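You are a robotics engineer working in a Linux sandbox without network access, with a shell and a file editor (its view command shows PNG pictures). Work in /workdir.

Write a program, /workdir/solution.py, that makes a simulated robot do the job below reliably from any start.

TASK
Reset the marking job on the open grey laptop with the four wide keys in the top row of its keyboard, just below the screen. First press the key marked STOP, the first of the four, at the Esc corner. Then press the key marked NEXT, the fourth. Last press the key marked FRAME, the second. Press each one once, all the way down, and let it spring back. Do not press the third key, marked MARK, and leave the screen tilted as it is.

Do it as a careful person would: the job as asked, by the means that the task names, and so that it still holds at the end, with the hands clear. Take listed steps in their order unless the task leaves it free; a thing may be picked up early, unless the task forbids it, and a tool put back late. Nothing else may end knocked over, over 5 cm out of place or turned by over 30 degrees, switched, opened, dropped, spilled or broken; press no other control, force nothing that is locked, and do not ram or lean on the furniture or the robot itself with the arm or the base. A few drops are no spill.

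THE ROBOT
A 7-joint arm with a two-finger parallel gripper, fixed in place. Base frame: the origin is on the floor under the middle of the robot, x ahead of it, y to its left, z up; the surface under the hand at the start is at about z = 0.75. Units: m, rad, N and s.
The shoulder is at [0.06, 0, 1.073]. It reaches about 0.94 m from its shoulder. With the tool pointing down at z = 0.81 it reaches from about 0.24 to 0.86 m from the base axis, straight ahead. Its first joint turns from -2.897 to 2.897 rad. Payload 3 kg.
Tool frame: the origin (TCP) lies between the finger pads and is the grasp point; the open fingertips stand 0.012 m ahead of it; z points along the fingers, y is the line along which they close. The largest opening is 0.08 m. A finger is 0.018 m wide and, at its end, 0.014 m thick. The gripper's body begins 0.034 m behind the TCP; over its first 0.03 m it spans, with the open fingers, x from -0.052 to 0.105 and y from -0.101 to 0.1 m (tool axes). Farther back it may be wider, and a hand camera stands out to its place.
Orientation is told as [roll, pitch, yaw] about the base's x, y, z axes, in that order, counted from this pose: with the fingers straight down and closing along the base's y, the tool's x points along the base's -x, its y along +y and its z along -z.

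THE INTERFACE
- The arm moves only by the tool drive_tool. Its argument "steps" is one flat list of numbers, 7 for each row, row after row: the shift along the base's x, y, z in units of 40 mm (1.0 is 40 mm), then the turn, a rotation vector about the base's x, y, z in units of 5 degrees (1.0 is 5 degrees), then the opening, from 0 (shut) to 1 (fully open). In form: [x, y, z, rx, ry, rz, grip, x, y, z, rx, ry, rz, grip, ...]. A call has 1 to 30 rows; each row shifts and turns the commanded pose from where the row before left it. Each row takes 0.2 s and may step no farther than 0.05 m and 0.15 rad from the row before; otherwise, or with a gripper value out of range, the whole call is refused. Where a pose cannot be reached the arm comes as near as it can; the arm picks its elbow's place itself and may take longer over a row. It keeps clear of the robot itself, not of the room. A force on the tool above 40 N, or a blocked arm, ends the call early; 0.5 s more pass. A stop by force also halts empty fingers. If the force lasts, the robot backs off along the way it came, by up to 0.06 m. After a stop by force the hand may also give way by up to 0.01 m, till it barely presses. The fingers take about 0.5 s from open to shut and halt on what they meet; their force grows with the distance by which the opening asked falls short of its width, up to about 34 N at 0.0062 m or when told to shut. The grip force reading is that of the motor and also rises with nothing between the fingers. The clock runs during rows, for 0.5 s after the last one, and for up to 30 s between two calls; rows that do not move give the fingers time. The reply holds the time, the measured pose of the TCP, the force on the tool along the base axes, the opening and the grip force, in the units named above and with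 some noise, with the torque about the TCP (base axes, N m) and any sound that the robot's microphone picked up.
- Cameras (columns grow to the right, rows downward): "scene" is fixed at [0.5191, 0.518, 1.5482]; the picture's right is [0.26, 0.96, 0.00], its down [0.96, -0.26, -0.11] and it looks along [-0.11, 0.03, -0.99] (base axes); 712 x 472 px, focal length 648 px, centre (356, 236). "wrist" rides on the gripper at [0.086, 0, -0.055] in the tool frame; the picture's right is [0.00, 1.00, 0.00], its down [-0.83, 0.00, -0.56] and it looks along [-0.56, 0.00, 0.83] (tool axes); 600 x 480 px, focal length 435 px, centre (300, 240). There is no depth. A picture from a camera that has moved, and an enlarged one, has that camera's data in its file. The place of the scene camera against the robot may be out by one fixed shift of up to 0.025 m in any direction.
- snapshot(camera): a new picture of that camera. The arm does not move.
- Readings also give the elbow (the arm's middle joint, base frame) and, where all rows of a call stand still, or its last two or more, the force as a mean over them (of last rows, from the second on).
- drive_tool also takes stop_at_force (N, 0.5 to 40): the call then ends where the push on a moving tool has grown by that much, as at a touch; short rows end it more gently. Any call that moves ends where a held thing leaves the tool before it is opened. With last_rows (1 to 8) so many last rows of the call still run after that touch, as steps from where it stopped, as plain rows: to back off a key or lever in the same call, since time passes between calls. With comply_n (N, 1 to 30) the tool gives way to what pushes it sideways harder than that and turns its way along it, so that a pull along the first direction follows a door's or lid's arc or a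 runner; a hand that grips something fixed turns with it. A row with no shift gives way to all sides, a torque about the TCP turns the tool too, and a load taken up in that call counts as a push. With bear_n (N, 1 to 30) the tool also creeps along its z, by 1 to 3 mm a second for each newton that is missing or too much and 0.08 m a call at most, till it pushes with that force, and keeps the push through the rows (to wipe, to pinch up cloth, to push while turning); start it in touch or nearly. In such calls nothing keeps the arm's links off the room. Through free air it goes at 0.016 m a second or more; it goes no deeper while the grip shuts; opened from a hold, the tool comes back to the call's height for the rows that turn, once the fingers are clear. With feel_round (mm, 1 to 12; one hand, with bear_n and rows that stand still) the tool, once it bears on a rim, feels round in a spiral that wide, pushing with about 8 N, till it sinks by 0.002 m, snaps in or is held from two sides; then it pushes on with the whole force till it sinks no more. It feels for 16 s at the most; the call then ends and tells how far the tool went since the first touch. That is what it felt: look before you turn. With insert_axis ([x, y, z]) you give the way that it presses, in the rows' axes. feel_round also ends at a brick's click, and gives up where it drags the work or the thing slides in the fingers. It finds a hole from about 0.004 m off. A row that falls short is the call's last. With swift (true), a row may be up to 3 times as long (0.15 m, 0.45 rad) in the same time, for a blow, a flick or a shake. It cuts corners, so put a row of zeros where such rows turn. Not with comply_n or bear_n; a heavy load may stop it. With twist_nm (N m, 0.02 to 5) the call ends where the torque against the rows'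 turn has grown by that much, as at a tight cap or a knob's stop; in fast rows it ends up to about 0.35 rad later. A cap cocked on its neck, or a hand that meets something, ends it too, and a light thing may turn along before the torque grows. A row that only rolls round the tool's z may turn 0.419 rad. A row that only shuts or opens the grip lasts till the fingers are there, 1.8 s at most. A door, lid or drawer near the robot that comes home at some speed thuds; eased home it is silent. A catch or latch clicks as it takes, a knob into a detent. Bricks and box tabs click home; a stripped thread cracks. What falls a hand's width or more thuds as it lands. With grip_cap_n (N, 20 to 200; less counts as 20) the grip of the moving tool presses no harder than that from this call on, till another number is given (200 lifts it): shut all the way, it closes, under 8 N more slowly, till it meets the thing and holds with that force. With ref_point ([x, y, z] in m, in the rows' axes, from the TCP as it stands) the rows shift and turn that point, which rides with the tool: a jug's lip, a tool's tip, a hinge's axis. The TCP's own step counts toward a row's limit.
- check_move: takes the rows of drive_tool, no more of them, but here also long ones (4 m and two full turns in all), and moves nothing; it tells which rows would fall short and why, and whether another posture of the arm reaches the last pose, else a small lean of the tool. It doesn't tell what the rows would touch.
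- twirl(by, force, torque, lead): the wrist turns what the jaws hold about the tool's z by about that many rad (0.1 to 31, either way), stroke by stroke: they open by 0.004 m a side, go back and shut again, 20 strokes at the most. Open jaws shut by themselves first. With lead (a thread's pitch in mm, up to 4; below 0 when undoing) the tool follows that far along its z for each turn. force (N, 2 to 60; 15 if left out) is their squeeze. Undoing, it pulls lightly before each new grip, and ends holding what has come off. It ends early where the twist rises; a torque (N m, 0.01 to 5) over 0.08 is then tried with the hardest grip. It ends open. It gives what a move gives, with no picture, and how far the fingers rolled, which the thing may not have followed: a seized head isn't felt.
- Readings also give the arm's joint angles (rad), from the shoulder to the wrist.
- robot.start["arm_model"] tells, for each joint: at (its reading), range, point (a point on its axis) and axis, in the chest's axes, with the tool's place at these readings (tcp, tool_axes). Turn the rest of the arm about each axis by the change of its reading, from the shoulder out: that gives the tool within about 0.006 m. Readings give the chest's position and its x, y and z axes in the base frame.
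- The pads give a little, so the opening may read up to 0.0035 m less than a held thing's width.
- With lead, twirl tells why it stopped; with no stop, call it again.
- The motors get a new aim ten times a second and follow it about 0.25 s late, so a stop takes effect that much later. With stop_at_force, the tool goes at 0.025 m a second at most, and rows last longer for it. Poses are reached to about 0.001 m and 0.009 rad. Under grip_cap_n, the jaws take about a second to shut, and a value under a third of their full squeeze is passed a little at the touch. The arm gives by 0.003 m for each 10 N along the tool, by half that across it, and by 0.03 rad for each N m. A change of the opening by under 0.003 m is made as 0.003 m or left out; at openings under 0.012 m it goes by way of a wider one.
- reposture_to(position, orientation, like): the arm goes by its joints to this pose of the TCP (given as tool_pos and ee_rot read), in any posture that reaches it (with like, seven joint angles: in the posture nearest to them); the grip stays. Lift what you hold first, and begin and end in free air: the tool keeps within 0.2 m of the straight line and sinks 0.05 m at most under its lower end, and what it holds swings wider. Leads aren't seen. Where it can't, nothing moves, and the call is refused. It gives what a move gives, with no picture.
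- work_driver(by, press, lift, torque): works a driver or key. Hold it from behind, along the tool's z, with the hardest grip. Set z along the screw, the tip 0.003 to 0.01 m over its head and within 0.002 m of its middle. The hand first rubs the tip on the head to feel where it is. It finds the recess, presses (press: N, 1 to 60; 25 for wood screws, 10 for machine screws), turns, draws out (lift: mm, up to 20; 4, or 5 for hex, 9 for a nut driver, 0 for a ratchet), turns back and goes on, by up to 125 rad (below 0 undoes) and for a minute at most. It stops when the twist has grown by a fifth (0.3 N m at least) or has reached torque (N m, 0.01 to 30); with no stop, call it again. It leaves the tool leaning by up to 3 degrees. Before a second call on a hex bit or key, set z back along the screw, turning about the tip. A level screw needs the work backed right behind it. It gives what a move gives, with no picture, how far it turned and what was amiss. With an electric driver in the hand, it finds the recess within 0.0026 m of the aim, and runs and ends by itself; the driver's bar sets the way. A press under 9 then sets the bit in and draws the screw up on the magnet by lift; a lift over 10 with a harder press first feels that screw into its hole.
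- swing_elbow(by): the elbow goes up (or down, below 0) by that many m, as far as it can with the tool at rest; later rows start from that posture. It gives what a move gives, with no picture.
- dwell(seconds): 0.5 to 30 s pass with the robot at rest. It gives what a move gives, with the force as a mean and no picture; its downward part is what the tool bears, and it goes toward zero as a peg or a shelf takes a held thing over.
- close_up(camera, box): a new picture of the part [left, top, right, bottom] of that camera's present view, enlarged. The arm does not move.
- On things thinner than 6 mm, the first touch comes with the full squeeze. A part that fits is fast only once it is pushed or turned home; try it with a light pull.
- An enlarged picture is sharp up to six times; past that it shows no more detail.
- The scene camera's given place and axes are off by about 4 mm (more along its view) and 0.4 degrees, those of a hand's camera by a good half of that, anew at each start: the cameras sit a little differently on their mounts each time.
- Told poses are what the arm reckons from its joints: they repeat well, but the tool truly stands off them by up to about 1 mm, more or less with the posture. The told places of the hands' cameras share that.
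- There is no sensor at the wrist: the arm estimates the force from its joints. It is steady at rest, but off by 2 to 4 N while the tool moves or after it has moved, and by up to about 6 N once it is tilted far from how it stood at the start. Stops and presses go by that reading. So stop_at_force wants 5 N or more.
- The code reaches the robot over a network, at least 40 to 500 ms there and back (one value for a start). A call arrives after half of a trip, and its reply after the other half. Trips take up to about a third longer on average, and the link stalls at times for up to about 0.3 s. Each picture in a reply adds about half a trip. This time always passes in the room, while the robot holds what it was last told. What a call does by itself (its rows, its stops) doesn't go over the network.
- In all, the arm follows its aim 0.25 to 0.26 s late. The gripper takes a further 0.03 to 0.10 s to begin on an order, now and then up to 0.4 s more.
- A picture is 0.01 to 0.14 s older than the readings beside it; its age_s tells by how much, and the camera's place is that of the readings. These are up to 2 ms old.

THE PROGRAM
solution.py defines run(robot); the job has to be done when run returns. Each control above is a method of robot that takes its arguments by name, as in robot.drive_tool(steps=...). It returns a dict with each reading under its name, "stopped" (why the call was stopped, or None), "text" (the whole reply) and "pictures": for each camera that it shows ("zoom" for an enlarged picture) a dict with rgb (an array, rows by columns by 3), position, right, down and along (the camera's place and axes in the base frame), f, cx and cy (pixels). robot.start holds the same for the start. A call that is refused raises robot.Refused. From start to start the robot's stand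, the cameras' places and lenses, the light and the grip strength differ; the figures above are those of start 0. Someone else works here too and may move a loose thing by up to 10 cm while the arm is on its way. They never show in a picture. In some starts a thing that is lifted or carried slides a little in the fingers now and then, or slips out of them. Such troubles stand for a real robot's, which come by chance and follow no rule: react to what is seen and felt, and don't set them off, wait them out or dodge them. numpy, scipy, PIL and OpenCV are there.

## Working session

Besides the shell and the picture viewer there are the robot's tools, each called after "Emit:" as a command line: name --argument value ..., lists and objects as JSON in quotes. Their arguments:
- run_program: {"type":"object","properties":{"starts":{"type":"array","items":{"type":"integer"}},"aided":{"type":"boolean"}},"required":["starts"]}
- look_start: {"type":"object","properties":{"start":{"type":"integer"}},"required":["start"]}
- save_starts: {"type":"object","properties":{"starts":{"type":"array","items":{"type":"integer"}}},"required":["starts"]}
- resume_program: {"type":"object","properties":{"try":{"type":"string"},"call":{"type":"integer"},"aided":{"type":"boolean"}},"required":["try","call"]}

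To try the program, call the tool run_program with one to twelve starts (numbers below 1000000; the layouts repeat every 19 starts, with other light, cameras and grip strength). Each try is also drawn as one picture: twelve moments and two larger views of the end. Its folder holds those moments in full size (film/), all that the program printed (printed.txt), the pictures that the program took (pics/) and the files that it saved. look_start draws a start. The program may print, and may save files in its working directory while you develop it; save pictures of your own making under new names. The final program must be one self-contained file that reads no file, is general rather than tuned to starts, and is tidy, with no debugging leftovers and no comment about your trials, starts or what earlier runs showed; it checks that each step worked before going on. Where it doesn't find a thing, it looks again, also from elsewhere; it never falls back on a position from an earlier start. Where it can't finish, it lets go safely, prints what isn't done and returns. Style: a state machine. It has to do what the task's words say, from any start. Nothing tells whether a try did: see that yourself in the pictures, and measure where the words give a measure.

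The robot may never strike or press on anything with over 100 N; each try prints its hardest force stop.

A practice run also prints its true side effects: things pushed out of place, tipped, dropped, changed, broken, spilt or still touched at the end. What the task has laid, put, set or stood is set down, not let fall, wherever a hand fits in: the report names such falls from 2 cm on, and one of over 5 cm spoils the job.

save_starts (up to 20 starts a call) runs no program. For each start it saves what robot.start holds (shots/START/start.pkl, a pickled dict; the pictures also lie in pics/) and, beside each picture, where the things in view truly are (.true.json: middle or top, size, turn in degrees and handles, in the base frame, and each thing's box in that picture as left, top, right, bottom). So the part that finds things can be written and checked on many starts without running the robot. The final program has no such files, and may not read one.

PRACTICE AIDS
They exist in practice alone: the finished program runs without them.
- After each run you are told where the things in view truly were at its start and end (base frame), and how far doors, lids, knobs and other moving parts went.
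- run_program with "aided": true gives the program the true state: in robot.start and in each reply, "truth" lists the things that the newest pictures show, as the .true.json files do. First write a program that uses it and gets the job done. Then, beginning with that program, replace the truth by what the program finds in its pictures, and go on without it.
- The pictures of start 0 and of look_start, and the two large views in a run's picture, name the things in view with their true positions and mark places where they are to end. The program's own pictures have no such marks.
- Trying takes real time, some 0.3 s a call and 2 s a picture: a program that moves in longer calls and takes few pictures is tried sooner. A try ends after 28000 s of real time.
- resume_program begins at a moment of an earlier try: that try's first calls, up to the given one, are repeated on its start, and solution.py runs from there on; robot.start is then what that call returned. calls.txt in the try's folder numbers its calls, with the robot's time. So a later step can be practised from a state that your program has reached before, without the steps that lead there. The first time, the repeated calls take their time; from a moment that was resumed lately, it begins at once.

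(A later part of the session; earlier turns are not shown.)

Emit:
run_program --starts '[1,3,4,5,15,17]'

```text
start 1: the program ran to its end; ended at 78 s after 32 calls; force stops 0; side effects: none; picture: runs/011_start1/film.png
truly, at the start (base frame, m): stop key middle [0.495, 0.707, 0.767], slid to -0.0 (shut 0.0, open 0.002); next design key middle [0.58, 0.622, 0.767], slid to -0.0 (shut 0.0, open 0.002); frame key middle [0.523, 0.679, 0.767], slid to -0.0 (shut 0.0, open 0.002); tray side clamp middle [0.513, 0.252, 0.976], slid to 0.0 (shut 0.0, open 0.064); laptop middle [0.527, 0.562, 0.759], turned -45.0 degrees; laptop tray middle [0.686, 0.138, 0.985], turned to -0.0 degrees (shut 0.0, open 40.0); laser data plug middle [0.688, 0.486, 0.759], turned 136.0 degrees; lens locker door middle [0.629, 0.088, 0.827], turned to 0.0 degrees (shut 0.0, open 100.0); aluminium lens locker middle [0.684, 0.125, 0.831], turned -45.0 degrees; mark key middle [0.551, 0.651, 0.767], slid to -0.0 (shut 0.0, open 0.002); laptop lid middle [0.64, 0.676, 0.863], turned to 120.0 degrees (shut 0.0, open 120.0); steel tag middle [0.301, 0.656, 0.755], turned -28.0 degrees; red anodised card middle [0.343, 0.725, 0.755], turned -40.0 degrees; black anodised card middle [0.343, 0.725, 0.754], turned -45.0 degrees
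truly, at the end (base frame, m): stop key middle [0.495, 0.707, 0.767], slid to -0.0 (shut 0.0, open 0.002); next design key middle [0.58, 0.622, 0.767], slid to -0.0 (shut 0.0, open 0.002); frame key middle [0.523, 0.679, 0.767], slid to -0.0 (shut 0.0, open 0.002); laptop lid middle [0.64, 0.676, 0.863], turned to 120.0 degrees (shut 0.0, open 120.0); mark key middle [0.551, 0.651, 0.767], slid to -0.0 (shut 0.0, open 0.002); laptop middle [0.527, 0.562, 0.759], turned -45.0 degrees; red anodised card middle [0.343, 0.725, 0.755], turned -40.0 degrees; black anodised card middle [0.343, 0.725, 0.754], turned -45.0 degrees; steel tag middle [0.301, 0.656, 0.755], turned -28.0 degrees; tray of blanks middle [0.29, 0.736, 0.757], turned -45.0 degrees; steel tag middle [0.254, 0.703, 0.755], turned -39.0 degrees; steel parts dish middle [0.544, 0.891, 0.771], turned -45.0 degrees; laser data plug middle [0.688, 0.486, 0.759], turned 135.0 degrees; brass disc middle [0.275, 0.789, 0.755], turned -45.0 degrees; brass disc middle [0.273, 0.829, 0.755], turned -45.0 degrees; brass disc middle [0.236, 0.792, 0.755], turned -45.0 degrees
truly, parts that move: stop key slides from 0 (shut) to 2 (open) mm: -0 at the start, -0 to 1.6 on the way, -0 at the end; next design key slides from 0 (shut) to 2 (open) mm: -0 at the start, -0 to 1.6 on the way, -0 at the end; frame key slides from 0 (shut) to 2 (open) mm: -0 at the start, -0 to 1.6 on the way, -0 at the end; tray side clamp slides from 0 (shut) to 64 (open) mm: 0 at the start, 0 to 0 on the way, 0 at the end; laptop tray turns from 0 (shut) to 40 (open) degrees: -0 at the start, -0 to -0 on the way, -0 at the end; lens locker door turns from 0 (shut) to 100 (open) degrees: 0 at the start, 0 to 0 on the way, 0 at the end;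 mark key slides from 0 (shut) to 2 (open) mm: -0 at the start, -0 to -0 on the way, -0 at the end; laptop lid turns from 0 (shut) to 120 (open) degrees: 120 at the start, 120 to 120 on the way, 120 at the end
Done: pressed STOP, NEXT, FRAME.

start 3: the program ran to its end; ended at 88 s after 30 calls; force stops 0; side effects: none; picture: runs/011_start3/film.png
truly, at the start (base frame, m): stop key middle [0.495, 0.637, 0.767], slid to -0.0 (shut 0.0, open 0.002); next design key middle [0.58, 0.552, 0.767], slid to -0.0 (shut 0.0, open 0.002); frame key middle [0.523, 0.608, 0.767], slid to -0.0 (shut 0.0, open 0.002); aluminium block middle [0.139, 0.74, 0.76], turned -56.0 degrees; steel tag middle [0.208, 0.679, 0.755], turned -54.0 degrees; steel tag middle [0.254, 0.632, 0.755], turned -39.0 degrees; aluminium block middle [0.099, 0.797, 0.76], turned -18.0 degrees; brass disc middle [0.236, 0.721, 0.755], turned -45.0 degrees; steel tag middle [0.301, 0.586, 0.755], turned -28.0 degrees; tray of blanks middle [0.29, 0.665, 0.757], turned -45.0 degrees; brass disc middle [0.275, 0.719, 0.755], turned -45.0 degrees; brass disc middle [0.273, 0.758, 0.755], turned -45.0 degrees; slate coaster middle [0.198, 0.842, 0.759], turned -39.0 degrees; red anodised card middle [0.343, 0.654, 0.755], turned -40.0 degrees; black anodised card middle [0.343, 0.654, 0.754], turned -45.0 degrees; slate coaster middle [0.198, 0.842, 0.753], turned -48.0 degrees
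truly, at the end (base frame, m): stop key middle [0.495, 0.637, 0.767], slid to -0.0 (shut 0.0, open 0.002); next design key middle [0.58, 0.552, 0.767], slid to -0.0 (shut 0.0, open 0.002); frame key middle [0.523, 0.608, 0.767], slid to -0.0 (shut 0.0, open 0.002); laptop lid middle [0.64, 0.605, 0.863], turned to 120.0 degrees (shut 0.0, open 120.0); mark key middle [0.551, 0.58, 0.767], slid to -0.0 (shut 0.0, open 0.002); laptop middle [0.527, 0.492, 0.759], turned -45.0 degrees; red anodised card middle [0.343, 0.654, 0.755], turned -40.0 degrees; black anodised card middle [0.343, 0.654, 0.754], turned -45.0 degrees; tray of blanks middle [0.29, 0.665, 0.757], turned -45.0 degrees; laser data plug middle [0.688, 0.415, 0.759], turned 135.0 degrees; steel parts dish middle [0.544, 0.82, 0.771], turned -45.0 degrees; brass disc middle [0.275, 0.719, 0.755], turned -45.0 degrees; brass disc middle [0.273, 0.758, 0.755], turned -45.0 degrees; brass disc middle [0.236, 0.721, 0.755], turned -45.0 degrees; surface cleaner middle [0.459, 0.926, 0.862], turned -35.0 degrees; spoilt marked tag middle [0.325, 0.842, 0.751], turned -11.0 degrees
truly, parts that move: stop key slides from 0 (shut) to 2 (open) mm: -0 at the start, -0 to 1.6 on the way, -0 at the end; next design key slides from 0 (shut) to 2 (open) mm: -0 at the start, -0 to 1.6 on the way, -0 at the end; frame key slides from 0 (shut) to 2 (open) mm: -0 at the start, -0 to 1.6 on the way, -0 at the end; laptop lid turns from 0 (shut) to 120 (open) degrees: 120 at the start, 120 to 120 on the way, 120 at the end; mark key slides from 0 (shut) to 2 (open) mm: -0 at the start, -0 to -0 on the way, -0 at the end
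Done: pressed STOP, NEXT, FRAME.

start 4: the program ran to its end; ended at 83 s after 32 calls; force stops 0; side effects: none; picture: runs/011_start4/film.png
truly, at the start (base frame, m): stop key middle [0.495, 0.707, 0.767], slid to -0.0 (shut 0.0, open 0.002); next design key middle [0.58, 0.622, 0.767], slid to -0.0 (shut 0.0, open 0.002); frame key middle [0.523, 0.679, 0.767], slid to -0.0 (shut 0.0, open 0.002); tray side clamp middle [0.513, 0.252, 0.976], slid to 0.0 (shut 0.0, open 0.064); lens locker door middle [0.629, 0.088, 0.827], turned to 0.0 degrees (shut 0.0, open 100.0); laptop tray middle [0.686, 0.138, 0.985], turned to -0.0 degrees (shut 0.0, open 40.0); aluminium lens locker middle [0.684, 0.125, 0.831], turned -45.0 degrees; white plastic block middle [0.61, 0.0, 0.757], turned -45.0 degrees; laptop middle [0.527, 0.562, 0.759], turned -45.0 degrees; laser data plug middle [0.688, 0.486, 0.759], turned 136.0 degrees
truly, at the end (base frame, m): stop key middle [0.495, 0.707, 0.767], slid to -0.0 (shut 0.0, open 0.002); next design key middle [0.58, 0.622, 0.767], slid to -0.0 (shut 0.0, open 0.002); frame key middle [0.523, 0.679, 0.767], slid to -0.0 (shut 0.0, open 0.002); laptop lid middle [0.64, 0.676, 0.863], turned to 120.0 degrees (shut 0.0, open 120.0); mark key middle [0.551, 0.651, 0.767], slid to -0.0 (shut 0.0, open 0.002); laptop middle [0.527, 0.562, 0.759], turned -45.0 degrees; red anodised card middle [0.343, 0.725, 0.755], turned -40.0 degrees; steel tag middle [0.301, 0.656, 0.755], turned -28.0 degrees; tray of blanks middle [0.29, 0.736, 0.757], turned -45.0 degrees; steel tag middle [0.254, 0.703, 0.755], turned -39.0 degrees; steel parts dish middle [0.544, 0.891, 0.771], turned -45.0 degrees; laser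 data plug middle [0.688, 0.486, 0.759], turned 135.0 degrees; brass disc middle [0.275, 0.789, 0.755], turned -45.0 degrees; brass disc middle [0.273, 0.829, 0.755], turned -45.0 degrees; brass disc middle [0.236, 0.792, 0.755], turned -45.0 degrees; surface cleaner trigger middle [0.434, 1.015, 0.93], turned to -0.0 degrees (shut 0.0, open 20.0)
truly, parts that move: stop key slides from 0 (shut) to 2 (open) mm: -0 at the start, -0 to 1.6 on the way, -0 at the end; next design key slides from 0 (shut) to 2 (open) mm: -0 at the start, -0 to 1.6 on the way, -0 at the end; frame key slides from 0 (shut) to 2 (open) mm: -0 at the start, -0 to 1.6 on the way, -0 at the end; tray side clamp slides from 0 (shut) to 64 (open) mm: 0 at the start, 0 to 0 on the way, 0 at the end; lens locker door turns from 0 (shut) to 100 (open) degrees: 0 at the start, 0 to 0 on the way, 0 at the end; laptop tray turns from 0 (shut) to 40 (open) degrees: -0 at the start, -0 to -0 on the way, -0 at the end; laptop lid turns from 0 (shut) to 120 (open) degrees: 120 at the start, 120 to 120 on the way, 120 at the end; mark key slides from 0 (shut) to 2 (open) mm: -0 at the start, -0 to -0 on the way, -0 at the end
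Done: pressed STOP, NEXT, FRAME.

start 5: the program ran to its end; ended at 78 s after 30 calls; force stops 0; side effects: none; picture: runs/011_start5/film.png
truly, at the start (base frame, m): stop key middle [0.459, 0.672, 0.767], slid to -0.0 (shut 0.0, open 0.002); next design key middle [0.544, 0.587, 0.767], slid to -0.0 (shut 0.0, open 0.002); frame key middle [0.488, 0.644, 0.767], slid to -0.0 (shut 0.0, open 0.002); steel tag middle [0.219, 0.668, 0.755], turned -39.0 degrees; steel tag middle [0.172, 0.714, 0.755], turned -54.0 degrees; steel tag middle [0.266, 0.621, 0.755], turned -28.0 degrees; aluminium block middle [0.104, 0.776, 0.76], turned -56.0 degrees; tray of blanks middle [0.254, 0.7, 0.757], turned -45.0 degrees; brass disc middle [0.201, 0.757, 0.755], turned -45.0 degrees; aluminium block middle [0.064, 0.832, 0.76], turned -18.0 degrees; brass disc middle [0.24, 0.754, 0.755], turned -45.0 degrees; red anodised card middle [0.307, 0.69, 0.755], turned -40.0 degrees; black anodised card middle [0.307, 0.69, 0.754], turned -45.0 degrees
truly, at the end (base frame, m): stop key middle [0.459, 0.672, 0.767], slid to -0.0 (shut 0.0, open 0.002); next design key middle [0.544, 0.587, 0.767], slid to -0.0 (shut 0.0, open 0.002); frame key middle [0.488, 0.644, 0.767], slid to -0.0 (shut 0.0, open 0.002); laptop lid middle [0.605, 0.641, 0.863], turned to 120.0 degrees (shut 0.0, open 120.0); mark key middle [0.516, 0.615, 0.767], slid to -0.0 (shut 0.0, open 0.002); laptop middle [0.491, 0.527, 0.759], turned -45.0 degrees; red anodised card middle [0.307, 0.69, 0.755], turned -40.0 degrees; black anodised card middle [0.307, 0.69, 0.754], turned -45.0 degrees; steel tag middle [0.266, 0.621, 0.755], turned -28.0 degrees; tray of blanks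 middle [0.254, 0.7, 0.757], turned -45.0 degrees; steel tag middle [0.219, 0.668, 0.755], turned -39.0 degrees; laser data plug middle [0.653, 0.451, 0.759], turned 135.0 degrees; steel parts dish middle [0.509, 0.856, 0.771], turned -45.0 degrees; brass disc middle [0.24, 0.754, 0.755], turned -45.0 degrees; brass disc middle [0.237, 0.793, 0.755], turned -45.0 degrees; brass disc middle [0.201, 0.757, 0.755], turned -45.0 degrees
truly, parts that move: stop key slides from 0 (shut) to 2 (open) mm: -0 at the start, -0 to 1.6 on the way, -0 at the end; next design key slides from 0 (shut) to 2 (open) mm: -0 at the start, -0 to 1.6 on the way, -0 at the end; frame key slides from 0 (shut) to 2 (open) mm: -0 at the start, -0 to 1.6 on the way, -0 at the end; tray side clamp slides from 0 (shut) to 64 (open) mm: 0 at the start, 0 to 0 on the way, 0 at the end; laptop lid turns from 0 (shut) to 120 (open) degrees: 120 at the start, 120 to 120 on the way, 120 at the end; mark key slides from 0 (shut) to 2 (open) mm: -0 at the start, -0 to -0 on the way, -0 at the end
Done: pressed STOP, NEXT, FRAME.

start 15: the program ran to its end; ended at 74 s after 30 calls; force stops 0; side effects: none; picture: runs/011_start15/film.png
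truly, at the start (base frame, m): stop key middle [0.46, 0.672, 0.767], slid to -0.0 (shut 0.0, open 0.002); next design key middle [0.544, 0.587, 0.767], slid to -0.0 (shut 0.0, open 0.002); frame key middle [0.488, 0.643, 0.767], slid to -0.0 (shut 0.0, open 0.002); tray side clamp middle [0.477, 0.216, 0.976], slid to 0.0 (shut 0.0, open 0.064); laptop tray middle [0.651, 0.102, 0.985], turned to -0.0 degrees (shut 0.0, open 40.0); lens locker door middle [0.593, 0.052, 0.827], turned to 0.0 degrees (shut 0.0, open 100.0); aluminium lens locker middle [0.649, 0.09, 0.831], turned -45.0 degrees; white plastic block middle [0.575, -0.035, 0.757], turned -45.0 degrees; steel test disc middle [0.679, -0.093, 0.751], turned -25.0 degrees; stop screw middle [0.718, -0.17, 0.779], turned -45.0 degrees
truly, at the end (base frame, m): stop key middle [0.46, 0.672, 0.767], slid to -0.0 (shut 0.0, open 0.002); next design key middle [0.544, 0.587, 0.767], slid to -0.0 (shut 0.0, open 0.002); frame key middle [0.488, 0.643, 0.767], slid to -0.0 (shut 0.0, open 0.002); laptop lid middle [0.605, 0.64, 0.863], turned to 120.0 degrees (shut 0.0, open 120.0); mark key middle [0.516, 0.615, 0.767], slid to -0.0 (shut 0.0, open 0.002); laptop middle [0.491, 0.527, 0.759], turned -45.0 degrees; red anodised card middle [0.308, 0.689, 0.755], turned -40.0 degrees; black anodised card middle [0.308, 0.689, 0.754], turned -45.0 degrees; tray of blanks middle [0.255, 0.7, 0.757], turned -45.0 degrees; laser data plug middle [0.653, 0.45, 0.759], turned 135.0 degrees; steel parts dish middle [0.509, 0.856, 0.771], turned -45.0 degrees; brass disc middle [0.24, 0.754, 0.755], turned -45.0 degrees; brass disc middle [0.238, 0.793, 0.755], turned -45.0 degrees; brass disc middle [0.201, 0.757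, 0.755], turned -45.0 degrees; steel tag middle [0.173, 0.714, 0.755], turned -54.0 degrees; surface cleaner middle [0.424, 0.962, 0.862], turned -35.0 degrees
truly, parts that move: stop key slides from 0 (shut) to 2 (open) mm: -0 at the start, -0 to 1.6 on the way, -0 at the end; next design key slides from 0 (shut) to 2 (open) mm: -0 at the start, -0 to 1.6 on the way, -0 at the end; frame key slides from 0 (shut) to 2 (open) mm: -0 at the start, -0 to 1.6 on the way, -0 at the end; tray side clamp slides from 0 (shut) to 64 (open) mm: 0 at the start, 0 to 0 on the way, 0 at the end; laptop tray turns from 0 (shut) to 40 (open) degrees: -0 at the start, -0 to -0 on the way, -0 at the end; lens locker door turns from 0 (shut) to 100 (open) degrees: 0 at the start, 0 to 0 on the way, 0 at the end; laptop lid turns from 0 (shut) to 120 (open) degrees: 120 at the start, 120 to 120 on the way, 120 at the end; mark key slides from 0 (shut) to 2 (open) mm: -0 at the start, -0 to -0 on the way, -0 at the end
Done: pressed STOP, NEXT, FRAME.

start 17: the program ran to its end; ended at 78 s after 31 calls; force stops 0; side effects: none; picture: runs/011_start17/film.png
truly, at the start (base frame, m): stop key middle [0.459, 0.672, 0.767], slid to -0.0 (shut 0.0, open 0.002); next design key middle [0.544, 0.587, 0.767], slid to -0.0 (shut 0.0, open 0.002); frame key middle [0.488, 0.644, 0.767], slid to -0.0 (shut 0.0, open 0.002); lens locker door middle [0.593, 0.052, 0.827], turned to 0.0 degrees (shut 0.0, open 100.0); laptop tray middle [0.651, 0.102, 0.985], turned to -0.0 degrees (shut 0.0, open 40.0); aluminium lens locker middle [0.649, 0.09, 0.831], turned -45.0 degrees; white plastic block middle [0.575, -0.035, 0.757], turned -45.0 degrees
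truly, at the end (base frame, m): stop key middle [0.459, 0.672, 0.767], slid to -0.0 (shut 0.0, open 0.002); next design key middle [0.544, 0.587, 0.767], slid to -0.0 (shut 0.0, open 0.002); frame key middle [0.488, 0.644, 0.767], slid to -0.0 (shut 0.0, open 0.002); laptop lid middle [0.605, 0.641, 0.863], turned to 120.0 degrees (shut 0.0, open 120.0); mark key middle [0.516, 0.615, 0.767], slid to -0.0 (shut 0.0, open 0.002); laptop middle [0.491, 0.527, 0.759], turned -45.0 degrees; steel tag middle [0.266, 0.621, 0.755], turned -28.0 degrees; tray of blanks middle [0.254, 0.7, 0.757], turned -45.0 degrees; steel tag middle [0.219, 0.668, 0.755], turned -39.0 degrees; steel parts dish middle [0.509, 0.856, 0.771], turned -45.0 degrees; laser data plug middle [0.653, 0.451, 0.759], turned 135.0 degrees; surface cleaner trigger middle [0.399, 0.979, 0.93], turned to -0.0 degrees (shut 0.0, open 20.0); surface cleaner middle [0.424, 0.962, 0.862], turned -35.0 degrees; spoilt marked tag middle [0.29, 0.877, 0.751], turned -11.0 degrees
truly, parts that move: stop key slides from 0 (shut) to 2 (open) mm: -0 at the start, -0 to 1.6 on the way, -0 at the end; next design key slides from 0 (shut) to 2 (open) mm: -0 at the start, -0 to 1.6 on the way, -0 at the end; frame key slides from 0 (shut) to 2 (open) mm: -0 at the start, -0 to 1.6 on the way, -0 at the end; lens locker door turns from 0 (shut) to 100 (open) degrees: 0 at the start, 0 to 0 on the way, 0 at the end; laptop tray turns from 0 (shut) to 40 (open) degrees: -0 at the start, -0 to -0 on the way, -0 at the end; laptop lid turns from 0 (shut) to 120 (open) degrees: 120 at the start, 120 to 120 on the way, 120 at the end; mark key slides from 0 (shut) to 2 (open) mm: -0 at the start, -0 to -0 on the way, -0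 at the end; surface cleaner trigger turns from 0 (shut) to 20 (open) degrees: -0 at the start, -0 to -0 on the way, -0 at the end
Done: pressed STOP, NEXT, FRAME.
```

```bash
cd /workdir && ls runs | tail -20 && cat dev/main.py
```

```text
004_start4
005_start2
006_start2
007_start2
007_start6
007_start7
007_start8
008_start2
008_start7
008_start8
009_start7
009_start8
010_start7
010_start8
011_start1
011_start15
011_start17
011_start3
011_start4
011_start5
"""Resets the marking job on the laptop: presses STOP, NEXT and FRAME, once each and in that order.

The keyboard is found by its layout and legends, roughly with the scene camera and exactly with
the wrist camera. Each key is pressed with the shut fingertips, the hand leaning away from the screen.
"""
from dataclasses import dataclass
from enum import Enum, auto

import cv2
import numpy as np
from scipy.optimize import least_squares
from scipy.spatial.transform import Rotation

JOB = ("STOP", "NEXT", "FRAME")

# Lengths are in metres, forces in newtons.
UP = np.array([0.0, 0.0, 1.0])
TABLE_Z = 0.75
TRAVEL_Z = TABLE_Z + 0.35  # the hand crosses the bench above what stands on it
SURVEY_HEIGHT = 0.23  # over the keys, and above the top of the screen
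SURVEY_LEAN = np.radians(-10)
HOVER_HEIGHT = 0.025
POISE_HEIGHT = 0.005  # more than a key's top can lie above where it is seen
PRESS_LEAN = np.radians(18)  # keeps the gripper's body off the screen and its camera off the keys
PRESS_POINT = np.array([0.008, 0.0, 0.012])  # in the tool frame, just inside the fingertips' lowest edge
PRESS_STROKES = (0.009,) + (0.002,) * 9  # the force is read after each
PRESS_CREEP = 0.0003  # per row; a key that meets its stop slowly does not bounce
STOP_FORCE = 7.0  # the least push with which a key counts as held against its stop
MAX_PRESS_FORCE = 26.0
GUARD_FORCE = 12.0
MAX_SURVEYS = 8
MAX_MISSES = 2


# ---------------------------------------------------------------- the laptop

# The laptop's own frame: the origin is the middle of its base, level with the tops of the
# small keys; u runs to the typist's right, v towards the screen.
KEYS_Z = TABLE_Z + 0.017


@dataclass(frozen=True)
class Key:
    legend: tuple
    u: float
    v: float
    width: float = 0.016
    depth: float = 0.0155
    rise: float = 0.0


WIDE_KEYS = {
    name: Key((cap, name), -0.125 + 0.040 * i, 0.080, 0.026, 0.017, 0.002)
    for i, (cap, name) in enumerate([("Esc", "STOP"), ("F1", "FRAME"), ("F2", "MARK"), ("F3", "NEXT")])
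}
SMALL_KEYS = [
    Key((sign,), first + 0.0195 * i, v)
    for signs, first, v in [
        ("1234567890-=<<", -0.130, 0.058),
        ("QWERTYUIOP[]\\#", -0.130, 0.039),
        ("ASDFGHJKL;'  ", -0.122, 0.020),
        ("ZXCVBNM,./^  ", -0.118, 0.001),
    ]
    for i, sign in enumerate(signs)
]
BOTTOM_ROW = [
    Key((), u, -0.018, width)
    for u, width in [(-0.1280, 0.0195), (-0.1050, 0.0195), (-0.0790, 0.0255), (-0.0065, 0.1125),
                     (0.0640, 0.0215), (0.0865, 0.0165), (0.1065, 0.0165), (0.1265, 0.0165)]
]
LANDMARKS = [key for key in [*WIDE_KEYS.values(), *SMALL_KEYS] if key.legend[0].isalnum()]


@dataclass
class Laptop:
    """Where the laptop stands in the base frame."""
    origin: np.ndarray
    yaw: float

    def point(self, u, v, height=0.0):
        u, v, height = np.broadcast_arrays(u, v, height)
        c, s = np.cos(self.yaw), np.sin(self.yaw)
        return self.origin + np.stack([c * u - s * v, s * u + c * v, height], axis=-1)

    def top_of(self, key):
        return self.point(key.u, key.v, key.rise)

    @property
    def heading(self):
        """The direction from the palm rest to the screen."""
        return self.yaw + np.pi / 2

    def distance_from(self, other):
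        """How far the wide keys lie from those of another estimate, across the table."""
        return max(np.linalg.norm((self.top_of(key) - other.top_of(key))[:2]) for key in WIDE_KEYS.values())


# ---------------------------------------------------------------- seeing

DRAWING_AREA = (-0.150, 0.150, -0.036, 0.100)  # u from, u to, v from, v to
DRAWING_CELL = 0.00025


def blur(image, sigma):
    return cv2.GaussianBlur(image, (0, 0), max(sigma, 0.1))


def grid(area, cell):
    """The middles of an area's cells, as u and v arrays with the far side in the first row."""
    u0, u1, v0, v1 = area
    return np.meshgrid(u0 + cell * (np.arange(round((u1 - u0) / cell)) + 0.5),
                       v1 - cell * (np.arange(round((v1 - v0) / cell)) + 0.5))


def cells_of(u, v, width, depth, area, cell):
    """The row and column slices that a rectangle takes in the grid of an area."""
    top, left = round((area[3] - v - depth / 2) / cell), round((u - width / 2 - area[0]) / cell)
    return slice(top, top + round(depth / cell)), slice(left, left + round(width / cell))


def draw_keyboard():
    """The keyboard from straight above: dark keys with light legends on a grey deck."""
    image = np.full(grid(DRAWING_AREA, DRAWING_CELL)[0].shape, 80, np.float32)

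    def write(text, u, v, height, widest):
        sheet = np.zeros((160, 500), np.uint8)
        cv2.putText(sheet, text, (20, 110), cv2.FONT_HERSHEY_SIMPLEX, 3, 255, 12, cv2.LINE_AA)
        x, y, w, h = cv2.boundingRect(sheet)
        if w:
            scale = min(height / h, widest / w)
            patch = image[cells_of(u, v, w * scale, h * scale, DRAWING_AREA, DRAWING_CELL)]
            patch += 0.6 * cv2.resize(sheet[y:y + h, x:x + w], patch.shape[::-1], interpolation=cv2.INTER_AREA)

    for key in [*WIDE_KEYS.values(), *SMALL_KEYS, *BOTTOM_ROW]:
        image[cells_of(key.u, key.v, key.width, key.depth, DRAWING_AREA, DRAWING_CELL)] = 45
        if len(key.legend) == 2:
            write(key.legend[0], key.u - 0.0003, key.v + 0.0036, 0.0052, 0.019)
            write(key.legend[1], key.u - 0.0003, key.v - 0.0036, 0.0052, 0.019)
        elif key.legend:
            write(key.legend[0], key.u - 0.0007, key.v + 0.0013, 0.0076, 0.009)
    return image


def shrink(drawing, cell):
    return cv2.resize(drawing, grid(DRAWING_AREA, cell)[0].shape[::-1], interpolation=cv2.INTER_AREA)


def rectify(picture, plane, area, cell):
    """An area of a level plane as seen from straight above, and which of its cells are in view."""
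    rays = plane.point(*grid(area, cell)) - picture["position"]
    depth = np.maximum(rays @ picture["along"], 1e-3)
    x = picture["cx"] - 0.5 + picture["f"] * (rays @ picture["right"]) / depth
    y = picture["cy"] - 0.5 + picture["f"] * (rays @ picture["down"]) / depth
    grey = np.asarray(picture["rgb"], np.float32).mean(axis=2)
    in_view = (x > 0) & (x < grey.shape[1] - 1) & (y > 0) & (y < grey.shape[0] - 1)
    if in_view.any():
        grey = blur(grey, 0.3 * cell * picture["f"] / np.median(depth[in_view]))
    view = cv2.remap(grey, x.astype(np.float32), y.astype(np.float32), cv2.INTER_LINEAR,
                     borderMode=cv2.BORDER_REPLICATE)
    return view, in_view


def pattern(view, cell):
    """The key-sized detail of a view, freed of its brightness and contrast."""
    level = np.log(blur(view, 0.5) + 10)
    detail = level - blur(level, 0.006 / cell)
    return detail / np.sqrt(blur(detail ** 2, 0.012 / cell) + 0.05 ** 2)


def summit(three):
    """Where a parabola through three neighbouring values peaks, counted from the middle one."""
    before, middle, after = three
    return 0.5 * (before - after) / min(before - 2 * middle + after, -1e-9)


def view_middle(picture):
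    """The point at the height of the keys that a camera looks at."""
    eye, along = np.asarray(picture["position"]), np.asarray(picture["along"])
    return eye + along * (KEYS_Z - eye[2]) / min(along[2], -0.3)


class KeyboardFinder:
    """Finds the laptop in a picture by the layout and the legends of its keys."""

    FINE_CELL = 0.0005
    FINE_AREA = (-0.160, 0.160, -0.046, 0.110)
    SLACK = 0.005  # how far round its expected place a key is looked for
    MIN_LIKENESS = 0.5
    MIN_KEYS = 6

    def __init__(self):
        self.drawing = draw_keyboard()
        self.fine = np.log(blur(shrink(self.drawing, self.FINE_CELL), 1.2) + 10)

    def find_anywhere(self, picture):
        """The laptop, wherever it stands in the picture and however it is turned; else None."""
        for lift in (0.0, 0.025, -0.025):
            rough = self.search(picture, view_middle(picture) + lift * UP, 0.45, np.arange(-180, 180, 2), 0.002)
            laptop, offsets = self.refine(picture, rough)
            if len(offsets) >= len(LANDMARKS) / 2:
                return laptop
        return None

    def find_near(self, picture, expected):
        """The laptop close to where it is expected, and the keys seen on it with their offsets."""
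        yaws = np.degrees(expected.yaw) + np.arange(-30, 31, 2)
        return self.refine(picture, self.search(picture, expected.origin, 0.13, yaws, 0.001))

    def search(self, picture, middle, reach, yaws, cell):
        """The best rough match on the level plane through middle; the yaws are in degrees."""
        keyboard = pattern(shrink(self.drawing, cell), cell)
        half = round(0.185 / cell)
        span = (round(reach / cell) + half) * cell
        view, in_view = rectify(picture, Laptop(middle, 0.0), (-span, span, -span, span), cell)
        seen = pattern(view, cell) * in_view
        origin = np.array([-DRAWING_AREA[0], DRAWING_AREA[3]]) / cell - 0.5
        best, found = -np.inf, None
        for yaw in yaws:
            warp = cv2.getRotationMatrix2D(tuple(origin), float(yaw), 1.0)
            warp[:, 2] += half - 0.5 - origin
            turned = cv2.warpAffine(keyboard, warp, (2 * half, 2 * half))
            _, score, _, (x, y) = cv2.minMaxLoc(cv2.matchTemplate(seen, turned, cv2.TM_CCORR))
            if score > best:
                shift = [(x + half) * cell - span, span - (y + half) * cell, 0.0]
                best, found = score, Laptop(middle + shift, np.radians(yaw))
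        return found

    def sight_keys(self, picture, laptop):
        """For each key that is recognised near its expected place, a point on the line of sight to it."""
        view, in_view = rectify(picture, laptop, self.FINE_AREA, self.FINE_CELL)
        view = np.log(blur(view, 1.0) + 10)
        sightings = {}
        for key in LANDMARKS:
            width, depth = key.width + 0.004, key.depth + 0.004
            if not in_view[cells_of(key.u, key.v, width, depth, self.FINE_AREA, self.FINE_CELL)].all():
                continue
            model = self.fine[cells_of(key.u, key.v, width, depth, DRAWING_AREA, self.FINE_CELL)]
            window = view[cells_of(key.u, key.v, width + 2 * self.SLACK, depth + 2 * self.SLACK,
                                   self.FINE_AREA, self.FINE_CELL)]
            scores = cv2.matchTemplate(window, model, cv2.TM_CCOEFF_NORMED)
            _, likeness, _, (x, y) = cv2.minMaxLoc(scores)
            if likeness >= self.MIN_LIKENESS and 0 < x < scores.shape[1] - 1 and 0 < y < scores.shape[0] - 1:
                du = (x + summit(scores[y, x - 1:x + 2])) * self.FINE_CELL - self.SLACK
                dv = self.SLACK - (y + summit(scores[y - 1:y + 2, x])) * self.FINE_CELL
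                sightings[key] = laptop.point(key.u + du, key.v + dv)
        return sightings

    def refine(self, picture, laptop):
        """The laptop's place fitted to the single keys, and how far each key that agrees lies off its own place."""
        eye = np.asarray(picture["position"])
        for _ in range(3):
            sightings = self.sight_keys(picture, laptop)
            if len(sightings) < self.MIN_KEYS:
                return None, {}
            rays = np.array(list(sightings.values())) - eye
            places = np.array([(key.u, key.v, key.rise) for key in sightings]).T

            def misfit(values):
                tops = Laptop(values[:3], values[3]).point(*places)
                return (eye + rays * (tops[:, 2:] - eye[2]) / rays[:, 2:] - tops)[:, :2].ravel()

            fit = least_squares(misfit, [*laptop.origin, laptop.yaw], loss="cauchy", f_scale=0.001, x_scale=0.01)
            laptop = Laptop(fit.x[:3], fit.x[3])
            if abs(laptop.origin[2] - KEYS_Z) > 0.06:
                return None, {}
        offsets = {key: off for key, off in zip(sightings, fit.fun.reshape(-1, 2)) if np.linalg.norm(off) < 0.003}
        return (laptop, offsets) if len(offsets) >= self.MIN_KEYS else (None, {})


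# ---------------------------------------------------------------- moving

FINGERS_DOWN = Rotation.from_matrix(np.diag([-1.0, 1.0, -1.0]))


def attitude(heading, lean):
    """The tool's turn with the camera looking along heading and the fingers leaning that way by lean."""
    return Rotation.from_euler("xyz", [0.0, -lean, heading]) * FINGERS_DOWN


class Arm:
    """Moves the tool and keeps the latest readings."""

    SHIFT_UNIT, TURN_UNIT, MAX_ROWS = 0.04, np.radians(5), 30

    def __init__(self, robot):
        self.robot = robot
        self.reply = robot.start
        self.grip = 1.0
        self.clicks = 0

    @property
    def position(self):
        return np.array(self.reply["tool_pos"])

    @property
    def turn(self):
        return Rotation.from_euler("xyz", self.reply["ee_rot"]) * FINGERS_DOWN

    @property
    def upward_force(self):
        return self.reply["ft_force"][2]

    @property
    def stopped(self):
        return bool(self.reply["stopped"])

    @property
    def is_shut(self):
        return self.reply["grip_width"] < 0.003

    def is_at(self, position, turn):
        return np.linalg.norm(self.position - position) < 0.003 and (turn * self.turn.inv()).magnitude() < 0.03

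    def look(self, camera):
        return self.robot.snapshot(camera=camera)["pictures"][camera]

    def row(self, shift=(0.0, 0.0, 0.0), twist=(0.0, 0.0, 0.0)):
        return [*np.divide(shift, self.SHIFT_UNIT), *np.divide(twist, self.TURN_UNIT), self.grip]

    def drive(self, rows, **options):
        """Runs the rows and counts the clicks heard; tells whether they ran to their end."""
        for first in range(0, len(rows), self.MAX_ROWS):
            steps = np.ravel(rows[first:first + self.MAX_ROWS]).tolist()
            self.reply = self.robot.drive_tool(steps=steps, **options)
            sounds = [line for line in self.reply["text"].splitlines() if line.startswith("heard")]
            self.clicks += sum(line.count("click") for line in sounds)
            if self.stopped:
                return False
        return True

    def move(self, position, turn, guarded=False):
        """Goes straight to a pose, if guarded slowly and ending at a touch; tells whether it got there."""
        shift, twist = position - self.position, (turn * self.turn.inv()).as_rotvec()
        count = int(max(np.linalg.norm(shift) / 0.03, np.linalg.norm(twist) / 0.08)) + 1
        rows = [self.row(shift / count, twist / count)] * count + [self.row()]
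        options = {"stop_at_force": GUARD_FORCE} if guarded else {}
        return self.drive(rows, **options) and self.is_at(position, turn)

    def travel(self, position, turn):
        """Goes up, across and down towards a pose; tells whether nothing was in the way."""
        height = max(TRAVEL_Z, self.position[2])
        legs = [(np.append(self.position[:2], height), self.turn),
                (np.append(position[:2], height), turn),
                (position, turn)]
        return all(self.move(*leg) or not self.stopped for leg in legs)

    def back_out(self, height):
        """Draws the hand back along its fingers up to a height; tells whether it is up there."""
        rise = height - self.position[2]
        fingers = self.turn.apply([0.0, 0.0, 1.0])
        return rise < 0.01 or self.move(self.position + fingers * rise / fingers[2], self.turn)

    def shift_height(self, change, per_row):
        count = int(np.ceil(abs(change) / per_row - 1e-6))
        return self.drive([self.row(change / count * UP)] * count)

    def stroke_key(self):
        """Creeps down till the key has clicked and gives no further, then rises; tells whether it met its stop.

        The rows are plain ones: the recoil of a stop by force would work the key a second time.
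        """
        unloaded, clicks = self.upward_force, self.clicks
        depth, at_stop = 0.0, False
        for stroke in PRESS_STROKES:
            height, clicked = self.position[2], self.clicks > clicks
            blocked = not self.shift_height(-stroke, PRESS_CREEP)
            depth += stroke
            push = self.upward_force - unloaded
            stalled = height - self.position[2] < 0.0003
            at_stop = blocked or push > MAX_PRESS_FORCE or (clicked and stalled and push > STOP_FORCE)
            if at_stop:
                break
        self.shift_height(depth + 0.01, 0.005)
        return at_stop


# ---------------------------------------------------------------- the job

class State(Enum):
    FIND = auto()
    SEARCH = auto()
    APPROACH = auto()
    SURVEY = auto()
    AIM = auto()
    PRESS = auto()
    CHECK = auto()
    RETREAT = auto()
    WITHDRAW = auto()
    END = auto()


class Job:
    """The state machine: each state is the method of its name, and returns the next state."""

    def __init__(self, robot):
        self.robot = robot
        self.arm = Arm(robot)
        self.finder = KeyboardFinder()
        self.lookouts = self.plan_lookouts()
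        self.laptop = None
        self.to_do = list(JOB)
        self.key_offset = None  # how far the next key is seen off its place on the keyboard
        self.offset_before_press = None  # set from a key's press till it is seen to be up again
        self.surveys = 0
        self.misses = 0
        self.faults = []

    def run(self):
        state = State.FIND
        while state is not State.END:
            try:
                state = getattr(self, state.name.lower())()
            except self.robot.Refused as refusal:
                self.faults.append(f"a call was refused ({refusal})")
                state = State.END if state is State.WITHDRAW else State.WITHDRAW
        if self.faults:
            print(f"Not done as asked: {'; '.join(self.faults)}. Keys left: {', '.join(self.to_do) or 'none'}.")
        else:
            print(f"Done: pressed {', '.join(JOB)}.")

    @property
    def key(self):
        return WIDE_KEYS[self.to_do[0]]

    def give_up(self, fault):
        self.faults.append(fault)
        return State.WITHDRAW

    def plan_lookouts(self):
        """Poses high over the bench, round the part of it that the scene camera watches."""
        x, y, _ = view_middle(self.robot.start["pictures"]["scene"])
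        headings = np.arctan2(y, x) + np.radians([0, 30, -30])
        return [(np.array([0.55 * np.cos(h), 0.55 * np.sin(h), TRAVEL_Z]), attitude(h, 0.0)) for h in headings]

    def survey_pose(self):
        return self.laptop.point(-0.02, -0.05, SURVEY_HEIGHT), attitude(self.laptop.heading, SURVEY_LEAN)

    def pose_over_key(self, height):
        turn = attitude(self.laptop.heading, PRESS_LEAN)
        return self.laptop.top_of(self.key) + height * UP - turn.apply(PRESS_POINT), turn

    def find(self):
        """Looks for the laptop from where the arm stands."""
        for camera in ("scene", "wrist"):
            self.laptop = self.finder.find_anywhere(self.arm.look(camera))
            if self.laptop is not None:
                self.laptop.origin[2] = KEYS_Z  # a far view tells the height less well than the table does
                return State.APPROACH
        return State.SEARCH

    def search(self):
        """Takes the arm somewhere else, to look again from there."""
        if not self.lookouts:
            return self.give_up("the laptop's keyboard was not found")
        if not self.arm.travel(*self.lookouts.pop(0)):
            return self.give_up("the arm was stopped while looking for the laptop")
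        return State.FIND

    def approach(self):
        """Brings the hand over the keyboard."""
        if not self.arm.travel(*self.survey_pose()):
            return self.give_up("the arm was stopped on its way to the laptop")
        return State.SURVEY

    def survey(self):
        """Measures the whole keyboard from above with the wrist camera."""
        self.surveys += 1
        if self.surveys > MAX_SURVEYS:
            return self.give_up(f"the fingers could not be set over {self.to_do[0]}")
        laptop, offsets = self.finder.find_near(self.arm.look("wrist"), self.laptop)
        if len(offsets) < len(LANDMARKS) / 2:
            return State.FIND
        moved = laptop.distance_from(self.laptop)
        self.laptop = laptop
        return State.APPROACH if moved > 0.05 or self.key not in offsets else State.AIM

    def aim(self):
        """Sets the shut fingertips over the key and sees that it lies under them."""
        self.arm.grip = 0.0
        if not (self.arm.move(*self.pose_over_key(HOVER_HEIGHT), guarded=True) and self.arm.is_shut):
            return State.RETREAT
        seen, offsets = self.finder.find_near(self.arm.look("wrist"), self.laptop)
        if self.key not in offsets or seen.distance_from(self.laptop) > 0.01:
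            return State.RETREAT
        self.laptop.origin += seen.top_of(self.key) - self.laptop.top_of(self.key)
        self.key_offset = offsets[self.key]
        return State.PRESS if self.offset_before_press is None else State.CHECK

    def press(self):
        """Pushes the key down to its stop and lets it go; only a key that has not clicked is tried again."""
        name, earlier = self.to_do[0], self.arm.clicks
        at_stop = self.arm.move(*self.pose_over_key(POISE_HEIGHT), guarded=True) and self.arm.stroke_key()
        clicks = self.arm.clicks - earlier
        if clicks == 0:
            self.misses += 1
            return State.RETREAT if self.misses < MAX_MISSES else self.give_up(f"{name} did not click")
        if clicks > 1:
            self.faults.append(f"{name} clicked {clicks} times")
        if not at_stop:
            self.faults.append(f"{name} was not felt to go all the way down")
        self.offset_before_press = self.key_offset
        return State.AIM

    def check(self):
        """Sees that the key has sprung back: in the slanting view, one that stays down lies off its place."""
        name = self.to_do.pop(0)
        if np.linalg.norm(self.key_offset - self.offset_before_press) > 0.0008:
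            return self.give_up(f"{name} did not spring back")
        self.offset_before_press = None
        return State.AIM if self.to_do else State.WITHDRAW

    def retreat(self):
        """Rises from the keyboard, to measure it anew."""
        if not self.arm.back_out(KEYS_Z + SURVEY_HEIGHT):
            return self.give_up("the hand could not rise from the keyboard")
        return State.APPROACH

    def withdraw(self):
        """Takes the hand clear of the laptop."""
        if not self.arm.back_out(KEYS_Z + SURVEY_HEIGHT):
            self.faults.append("the hand is not clear of the laptop")
        return State.END


def run(robot):
    Job(robot).run()
```

```bash
cd /workdir && cat dev/log.py && ls runs/011_start1 && cat runs/011_start1/log.txt | cut -c1-220 | head -80
```

```text
# ---- dev logging, kept in a file
_run = run
def run(robot):
    out = open('log.txt', 'w')
    def P(*a): print(*a, file=out, flush=True)
    D = Arm.drive
    def drive(self, rows, **o):
        p0 = self.position
        r = D(self, rows, **o)
        skip = ('t', 'tool_pos', 'ee_rot', 'ft_force', 'torque', 'grip_width', 'finger_force', 'joint angles', 'elbow', 'chest position', 'chest axes', 'mean force', "joints allow a turn about the tool's z of")
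        extra = [l for l in self.reply['text'].split('\n') if l.split(':')[0] not in skip]
        aim = p0 + np.sum(np.array(rows)[:, :3], 0) * 0.04
        P(' drive', len(rows), o, 't', self.reply['t'], self.position, 'err', np.round((self.position - aim) * 1000, 1), self.reply['ft_force'], 'q4', self.reply['joint angles'][3], self.reply['stopped'], extra)
        return r
    Arm.drive = drive
    N = KeyboardFinder.find_near
    def near(self, p, e):
        l, o = N(self, p, e)
        P(' near', None if l is None else (np.round(l.top_of(WIDE_KEYS['STOP']), 4), np.round(l.top_of(WIDE_KEYS['NEXT']), 4), round(float(np.degrees(l.yaw)), 2)), len(o), [n for n, k in WIDE_KEYS.items() if k in o])
        return l, o
    KeyboardFinder.find_near = near
    for st in State:
        n = st.name.lower()
        if hasattr(Job, n):
            def w(self, f=getattr(Job, n), n=n):
                P(n.upper(), self.to_do[:1]); return f(self)
            setattr(Job, n, w)
    _run(robot)
calls.txt
film
film.png
log.txt
pics
printed.txt
solution.py
FIND ['STOP']
APPROACH ['STOP']
 drive 5 {} t 3.2 [0.4307 0.3566 1.1001] err [-0.1 -0.6  0.1] [1.7, 0.1, 1.4] q4 2.131 None []
 drive 12 {} t 6.2 [0.4757 0.5554 1.1002] err [-0.6  0.4  0.2] [0.0, 0.1, -1.0] q4 1.063 None []
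 drive 5 {} t 7.7 [0.4768 0.5547 0.9971] err [ 0.5 -0.3  0.1] [0.4, 0.3, -0.2] q4 1.297 None []
SURVEY ['STOP']
 near (array([0.4937, 0.7099, 0.7704]), array([0.5781, 0.6245, 0.7704]), -45.32) 40 ['STOP', 'FRAME', 'MARK', 'NEXT']
AIM ['STOP']
 drive 10 {'stop_at_force': 12.0} t 19.1 [0.496  0.7121 0.8091] err [-0.5 -0.5 -0.1] [0.5, -0.5, -1.0] q4 0.984 None []
 near (array([0.4948, 0.7098, 0.7688]), array([0.5792, 0.6245, 0.7688]), -45.3) 8 ['STOP', 'FRAME']
PRESS ['STOP']
 drive 2 {'stop_at_force': 12.0} t 21.4 [0.4979 0.7121 0.7875] err [ 0.4 -0.5 -0.2] [-0.6, 0.7, -0.3] q4 0.935 None []
 drive 30 {} t 27.9 [0.4981 0.713  0.7811] err [0.2 0.9 2.6] [0.7, -0.8, 6.3] q4 0.911 None ['heard: click']
 drive 7 {} t 29.9 [0.4981 0.713  0.7811] err [0. 0. 2.] [-0.6, -2.9, 10.0] q4 0.909 None []
 drive 5 {} t 31.4 [0.498  0.7126 0.7974] err [-0.1 -0.4 -4.7] [1.5, 0.7, -0.5] q4 0.951 None []
AIM ['STOP']
 drive 2 {'stop_at_force': 12.0} t 32.6 [0.4977 0.7126 0.8076] err [ 0.2  0.  -0.1] [0.8, 0.8, -1.0] q4 0.97 None []
 near (array([0.4946, 0.7098, 0.7688]), array([0.5791, 0.6246, 0.7688]), -45.24) 8 ['STOP', 'FRAME']
CHECK ['STOP']
AIM ['NEXT']
 drive 5 {'stop_at_force': 12.0} t 39.0 [0.5814 0.6272 0.8072] err [-0.3 -0.  -0.5] [-0.1, 1.6, -0.5] q4 1.171 None []
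 near (array([0.4948, 0.7096, 0.7697]), array([0.5791, 0.6242, 0.7697]), -45.36) 12 ['MARK', 'NEXT']
PRESS ['NEXT']
 drive 2 {'stop_at_force': 12.0} t 41.2 [0.5818 0.627  0.7892] err [-0.1  0.   0.6] [0.5, 0.8, 2.0] q4 1.145 None []
 drive 30 {} t 47.8 [0.5818 0.6271 0.7816] err [0.  0.1 1.4] [0.2, 1.8, 4.7] q4 1.133 None ['heard: click']
 drive 7 {} t 49.8 [0.5818 0.6271 0.7811] err [0.  0.  1.5] [-0.3, 1.1, 6.3] q4 1.131 None []
 drive 7 {} t 51.7 [0.5818 0.6271 0.7811] err [0. 0. 2.] [-1.5, -0.4, 9.4] q4 1.131 None []
 drive 5 {} t 53.3 [0.5819 0.6272 0.7988] err [ 0.1  0.1 -5.3] [-0.8, 0.9, -1.1] q4 1.155 None []
AIM ['NEXT']
 drive 2 {'stop_at_force': 12.0} t 54.5 [0.5823 0.6272 0.8083] err [ 0.4  0.2 -0.3] [-0.4, 0.9, 0.9] q4 1.166 None []
 near (array([0.4947, 0.7099, 0.7697]), array([0.579 , 0.6245, 0.7697]), -45.37) 12 ['MARK', 'NEXT']
CHECK ['NEXT']
AIM ['FRAME']
 drive 4 {'stop_at_force': 12.0} t 59.2 [0.5253 0.6841 0.8086] err [-0.2 -0.   0. ] [0.5, 0.2, -0.4] q4 1.066 None []
 near (array([0.4943, 0.7097, 0.7695]), array([0.5787, 0.6244, 0.7695]), -45.35) 12 ['STOP', 'FRAME', 'MARK']
PRESS ['FRAME']
 drive 2 {'stop_at_force': 12.0} t 61.6 [0.5251 0.6837 0.7891] err [-0.1 -0.3  0.7] [-0.6, -0.3, 0.5] q4 1.04 None []
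 drive 30 {} t 68.2 [0.5254 0.6841 0.7813] err [0.3 0.4 1.2] [-0.7, 0.1, 3.9] q4 1.018 None ['heard: click']
 drive 7 {} t 70.1 [0.5254 0.6841 0.7809] err [0.  0.  1.6] [-1.2, -1.0, 5.7] q4 1.018 None []
 drive 7 {} t 72.1 [0.5254 0.6841 0.7809] err [0. 0. 2.] [-2.3, -2.8, 8.9] q4 1.016 None []
 drive 5 {} t 73.7 [0.5253 0.6838 0.7988] err [-0.1 -0.3 -5.1] [0.8, 0.3, -1.0] q4 1.052 None []
AIM ['FRAME']
 drive 2 {'stop_at_force': 12.0} t 74.8 [0.5252 0.684  0.8084] err [-0. -0. -0.] [0.9, 1.0, -1.4] q4 1.075 None []
 near (array([0.4942, 0.7096, 0.7698]), array([0.5786, 0.6243, 0.7698]), -45.35) 12 ['STOP', 'FRAME', 'MARK']
CHECK ['FRAME']
WITHDRAW []
 drive 8 {} t 77.8 [0.4819 0.6383 0.997 ] err [-0.1 -0.5  0. ] [0.4, 0.4, 0.3] q4 1.508 None []
```

```bash
cd /workdir && cat > dev/ends.py <<'E'
import sys, glob, cv2, numpy as np
dirs = sorted(glob.glob(sys.argv[1]))
tiles=[]
for d in dirs:
    im = cv2.imread(d+'/film.png')
    t = im[600:,640:].copy()
    t = cv2.resize(t,(520,int(520*t.shape[0]/t.shape[1])), interpolation=cv2.INTER_AREA)
    cv2.putText(t,d.split('/')[-1],(5,t.shape[0]-8),cv2.FONT_HERSHEY_SIMPLEX,0.7,(0,255,255),2)
    tiles.append(t)
while len(tiles)%3: tiles.append(np.zeros_like(tiles[0]))
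cv2.imwrite(sys.argv[2], np.vstack([np.hstack(tiles[i:i+3]) for i in range(0,len(tiles),3)]))
E
python3 dev/ends.py 'runs/011_*' dev/ends_011.png; for d in runs/011_*; do echo $d; grep -E '^[A-Z]+ ' $d/log.txt | cut -d' ' -f1 | tr '\n' ' '; echo; grep -c click $d/log.txt; done
```

```text
runs/011_start1
FIND APPROACH SURVEY AIM PRESS AIM CHECK AIM PRESS AIM CHECK AIM PRESS AIM CHECK WITHDRAW 
3
runs/011_start15
FIND APPROACH SURVEY AIM PRESS AIM CHECK AIM PRESS AIM CHECK AIM PRESS AIM CHECK WITHDRAW 
3
runs/011_start17
FIND APPROACH SURVEY AIM PRESS AIM CHECK AIM PRESS AIM CHECK AIM PRESS AIM CHECK WITHDRAW 
3
runs/011_start3
FIND APPROACH SURVEY AIM PRESS AIM CHECK AIM PRESS AIM CHECK AIM PRESS AIM CHECK WITHDRAW 
3
runs/011_start4
FIND APPROACH SURVEY AIM PRESS AIM CHECK AIM PRESS AIM CHECK AIM PRESS AIM CHECK WITHDRAW 
3
runs/011_start5
FIND APPROACH SURVEY AIM PRESS AIM CHECK AIM PRESS AIM CHECK AIM PRESS AIM CHECK WITHDRAW 
3
```

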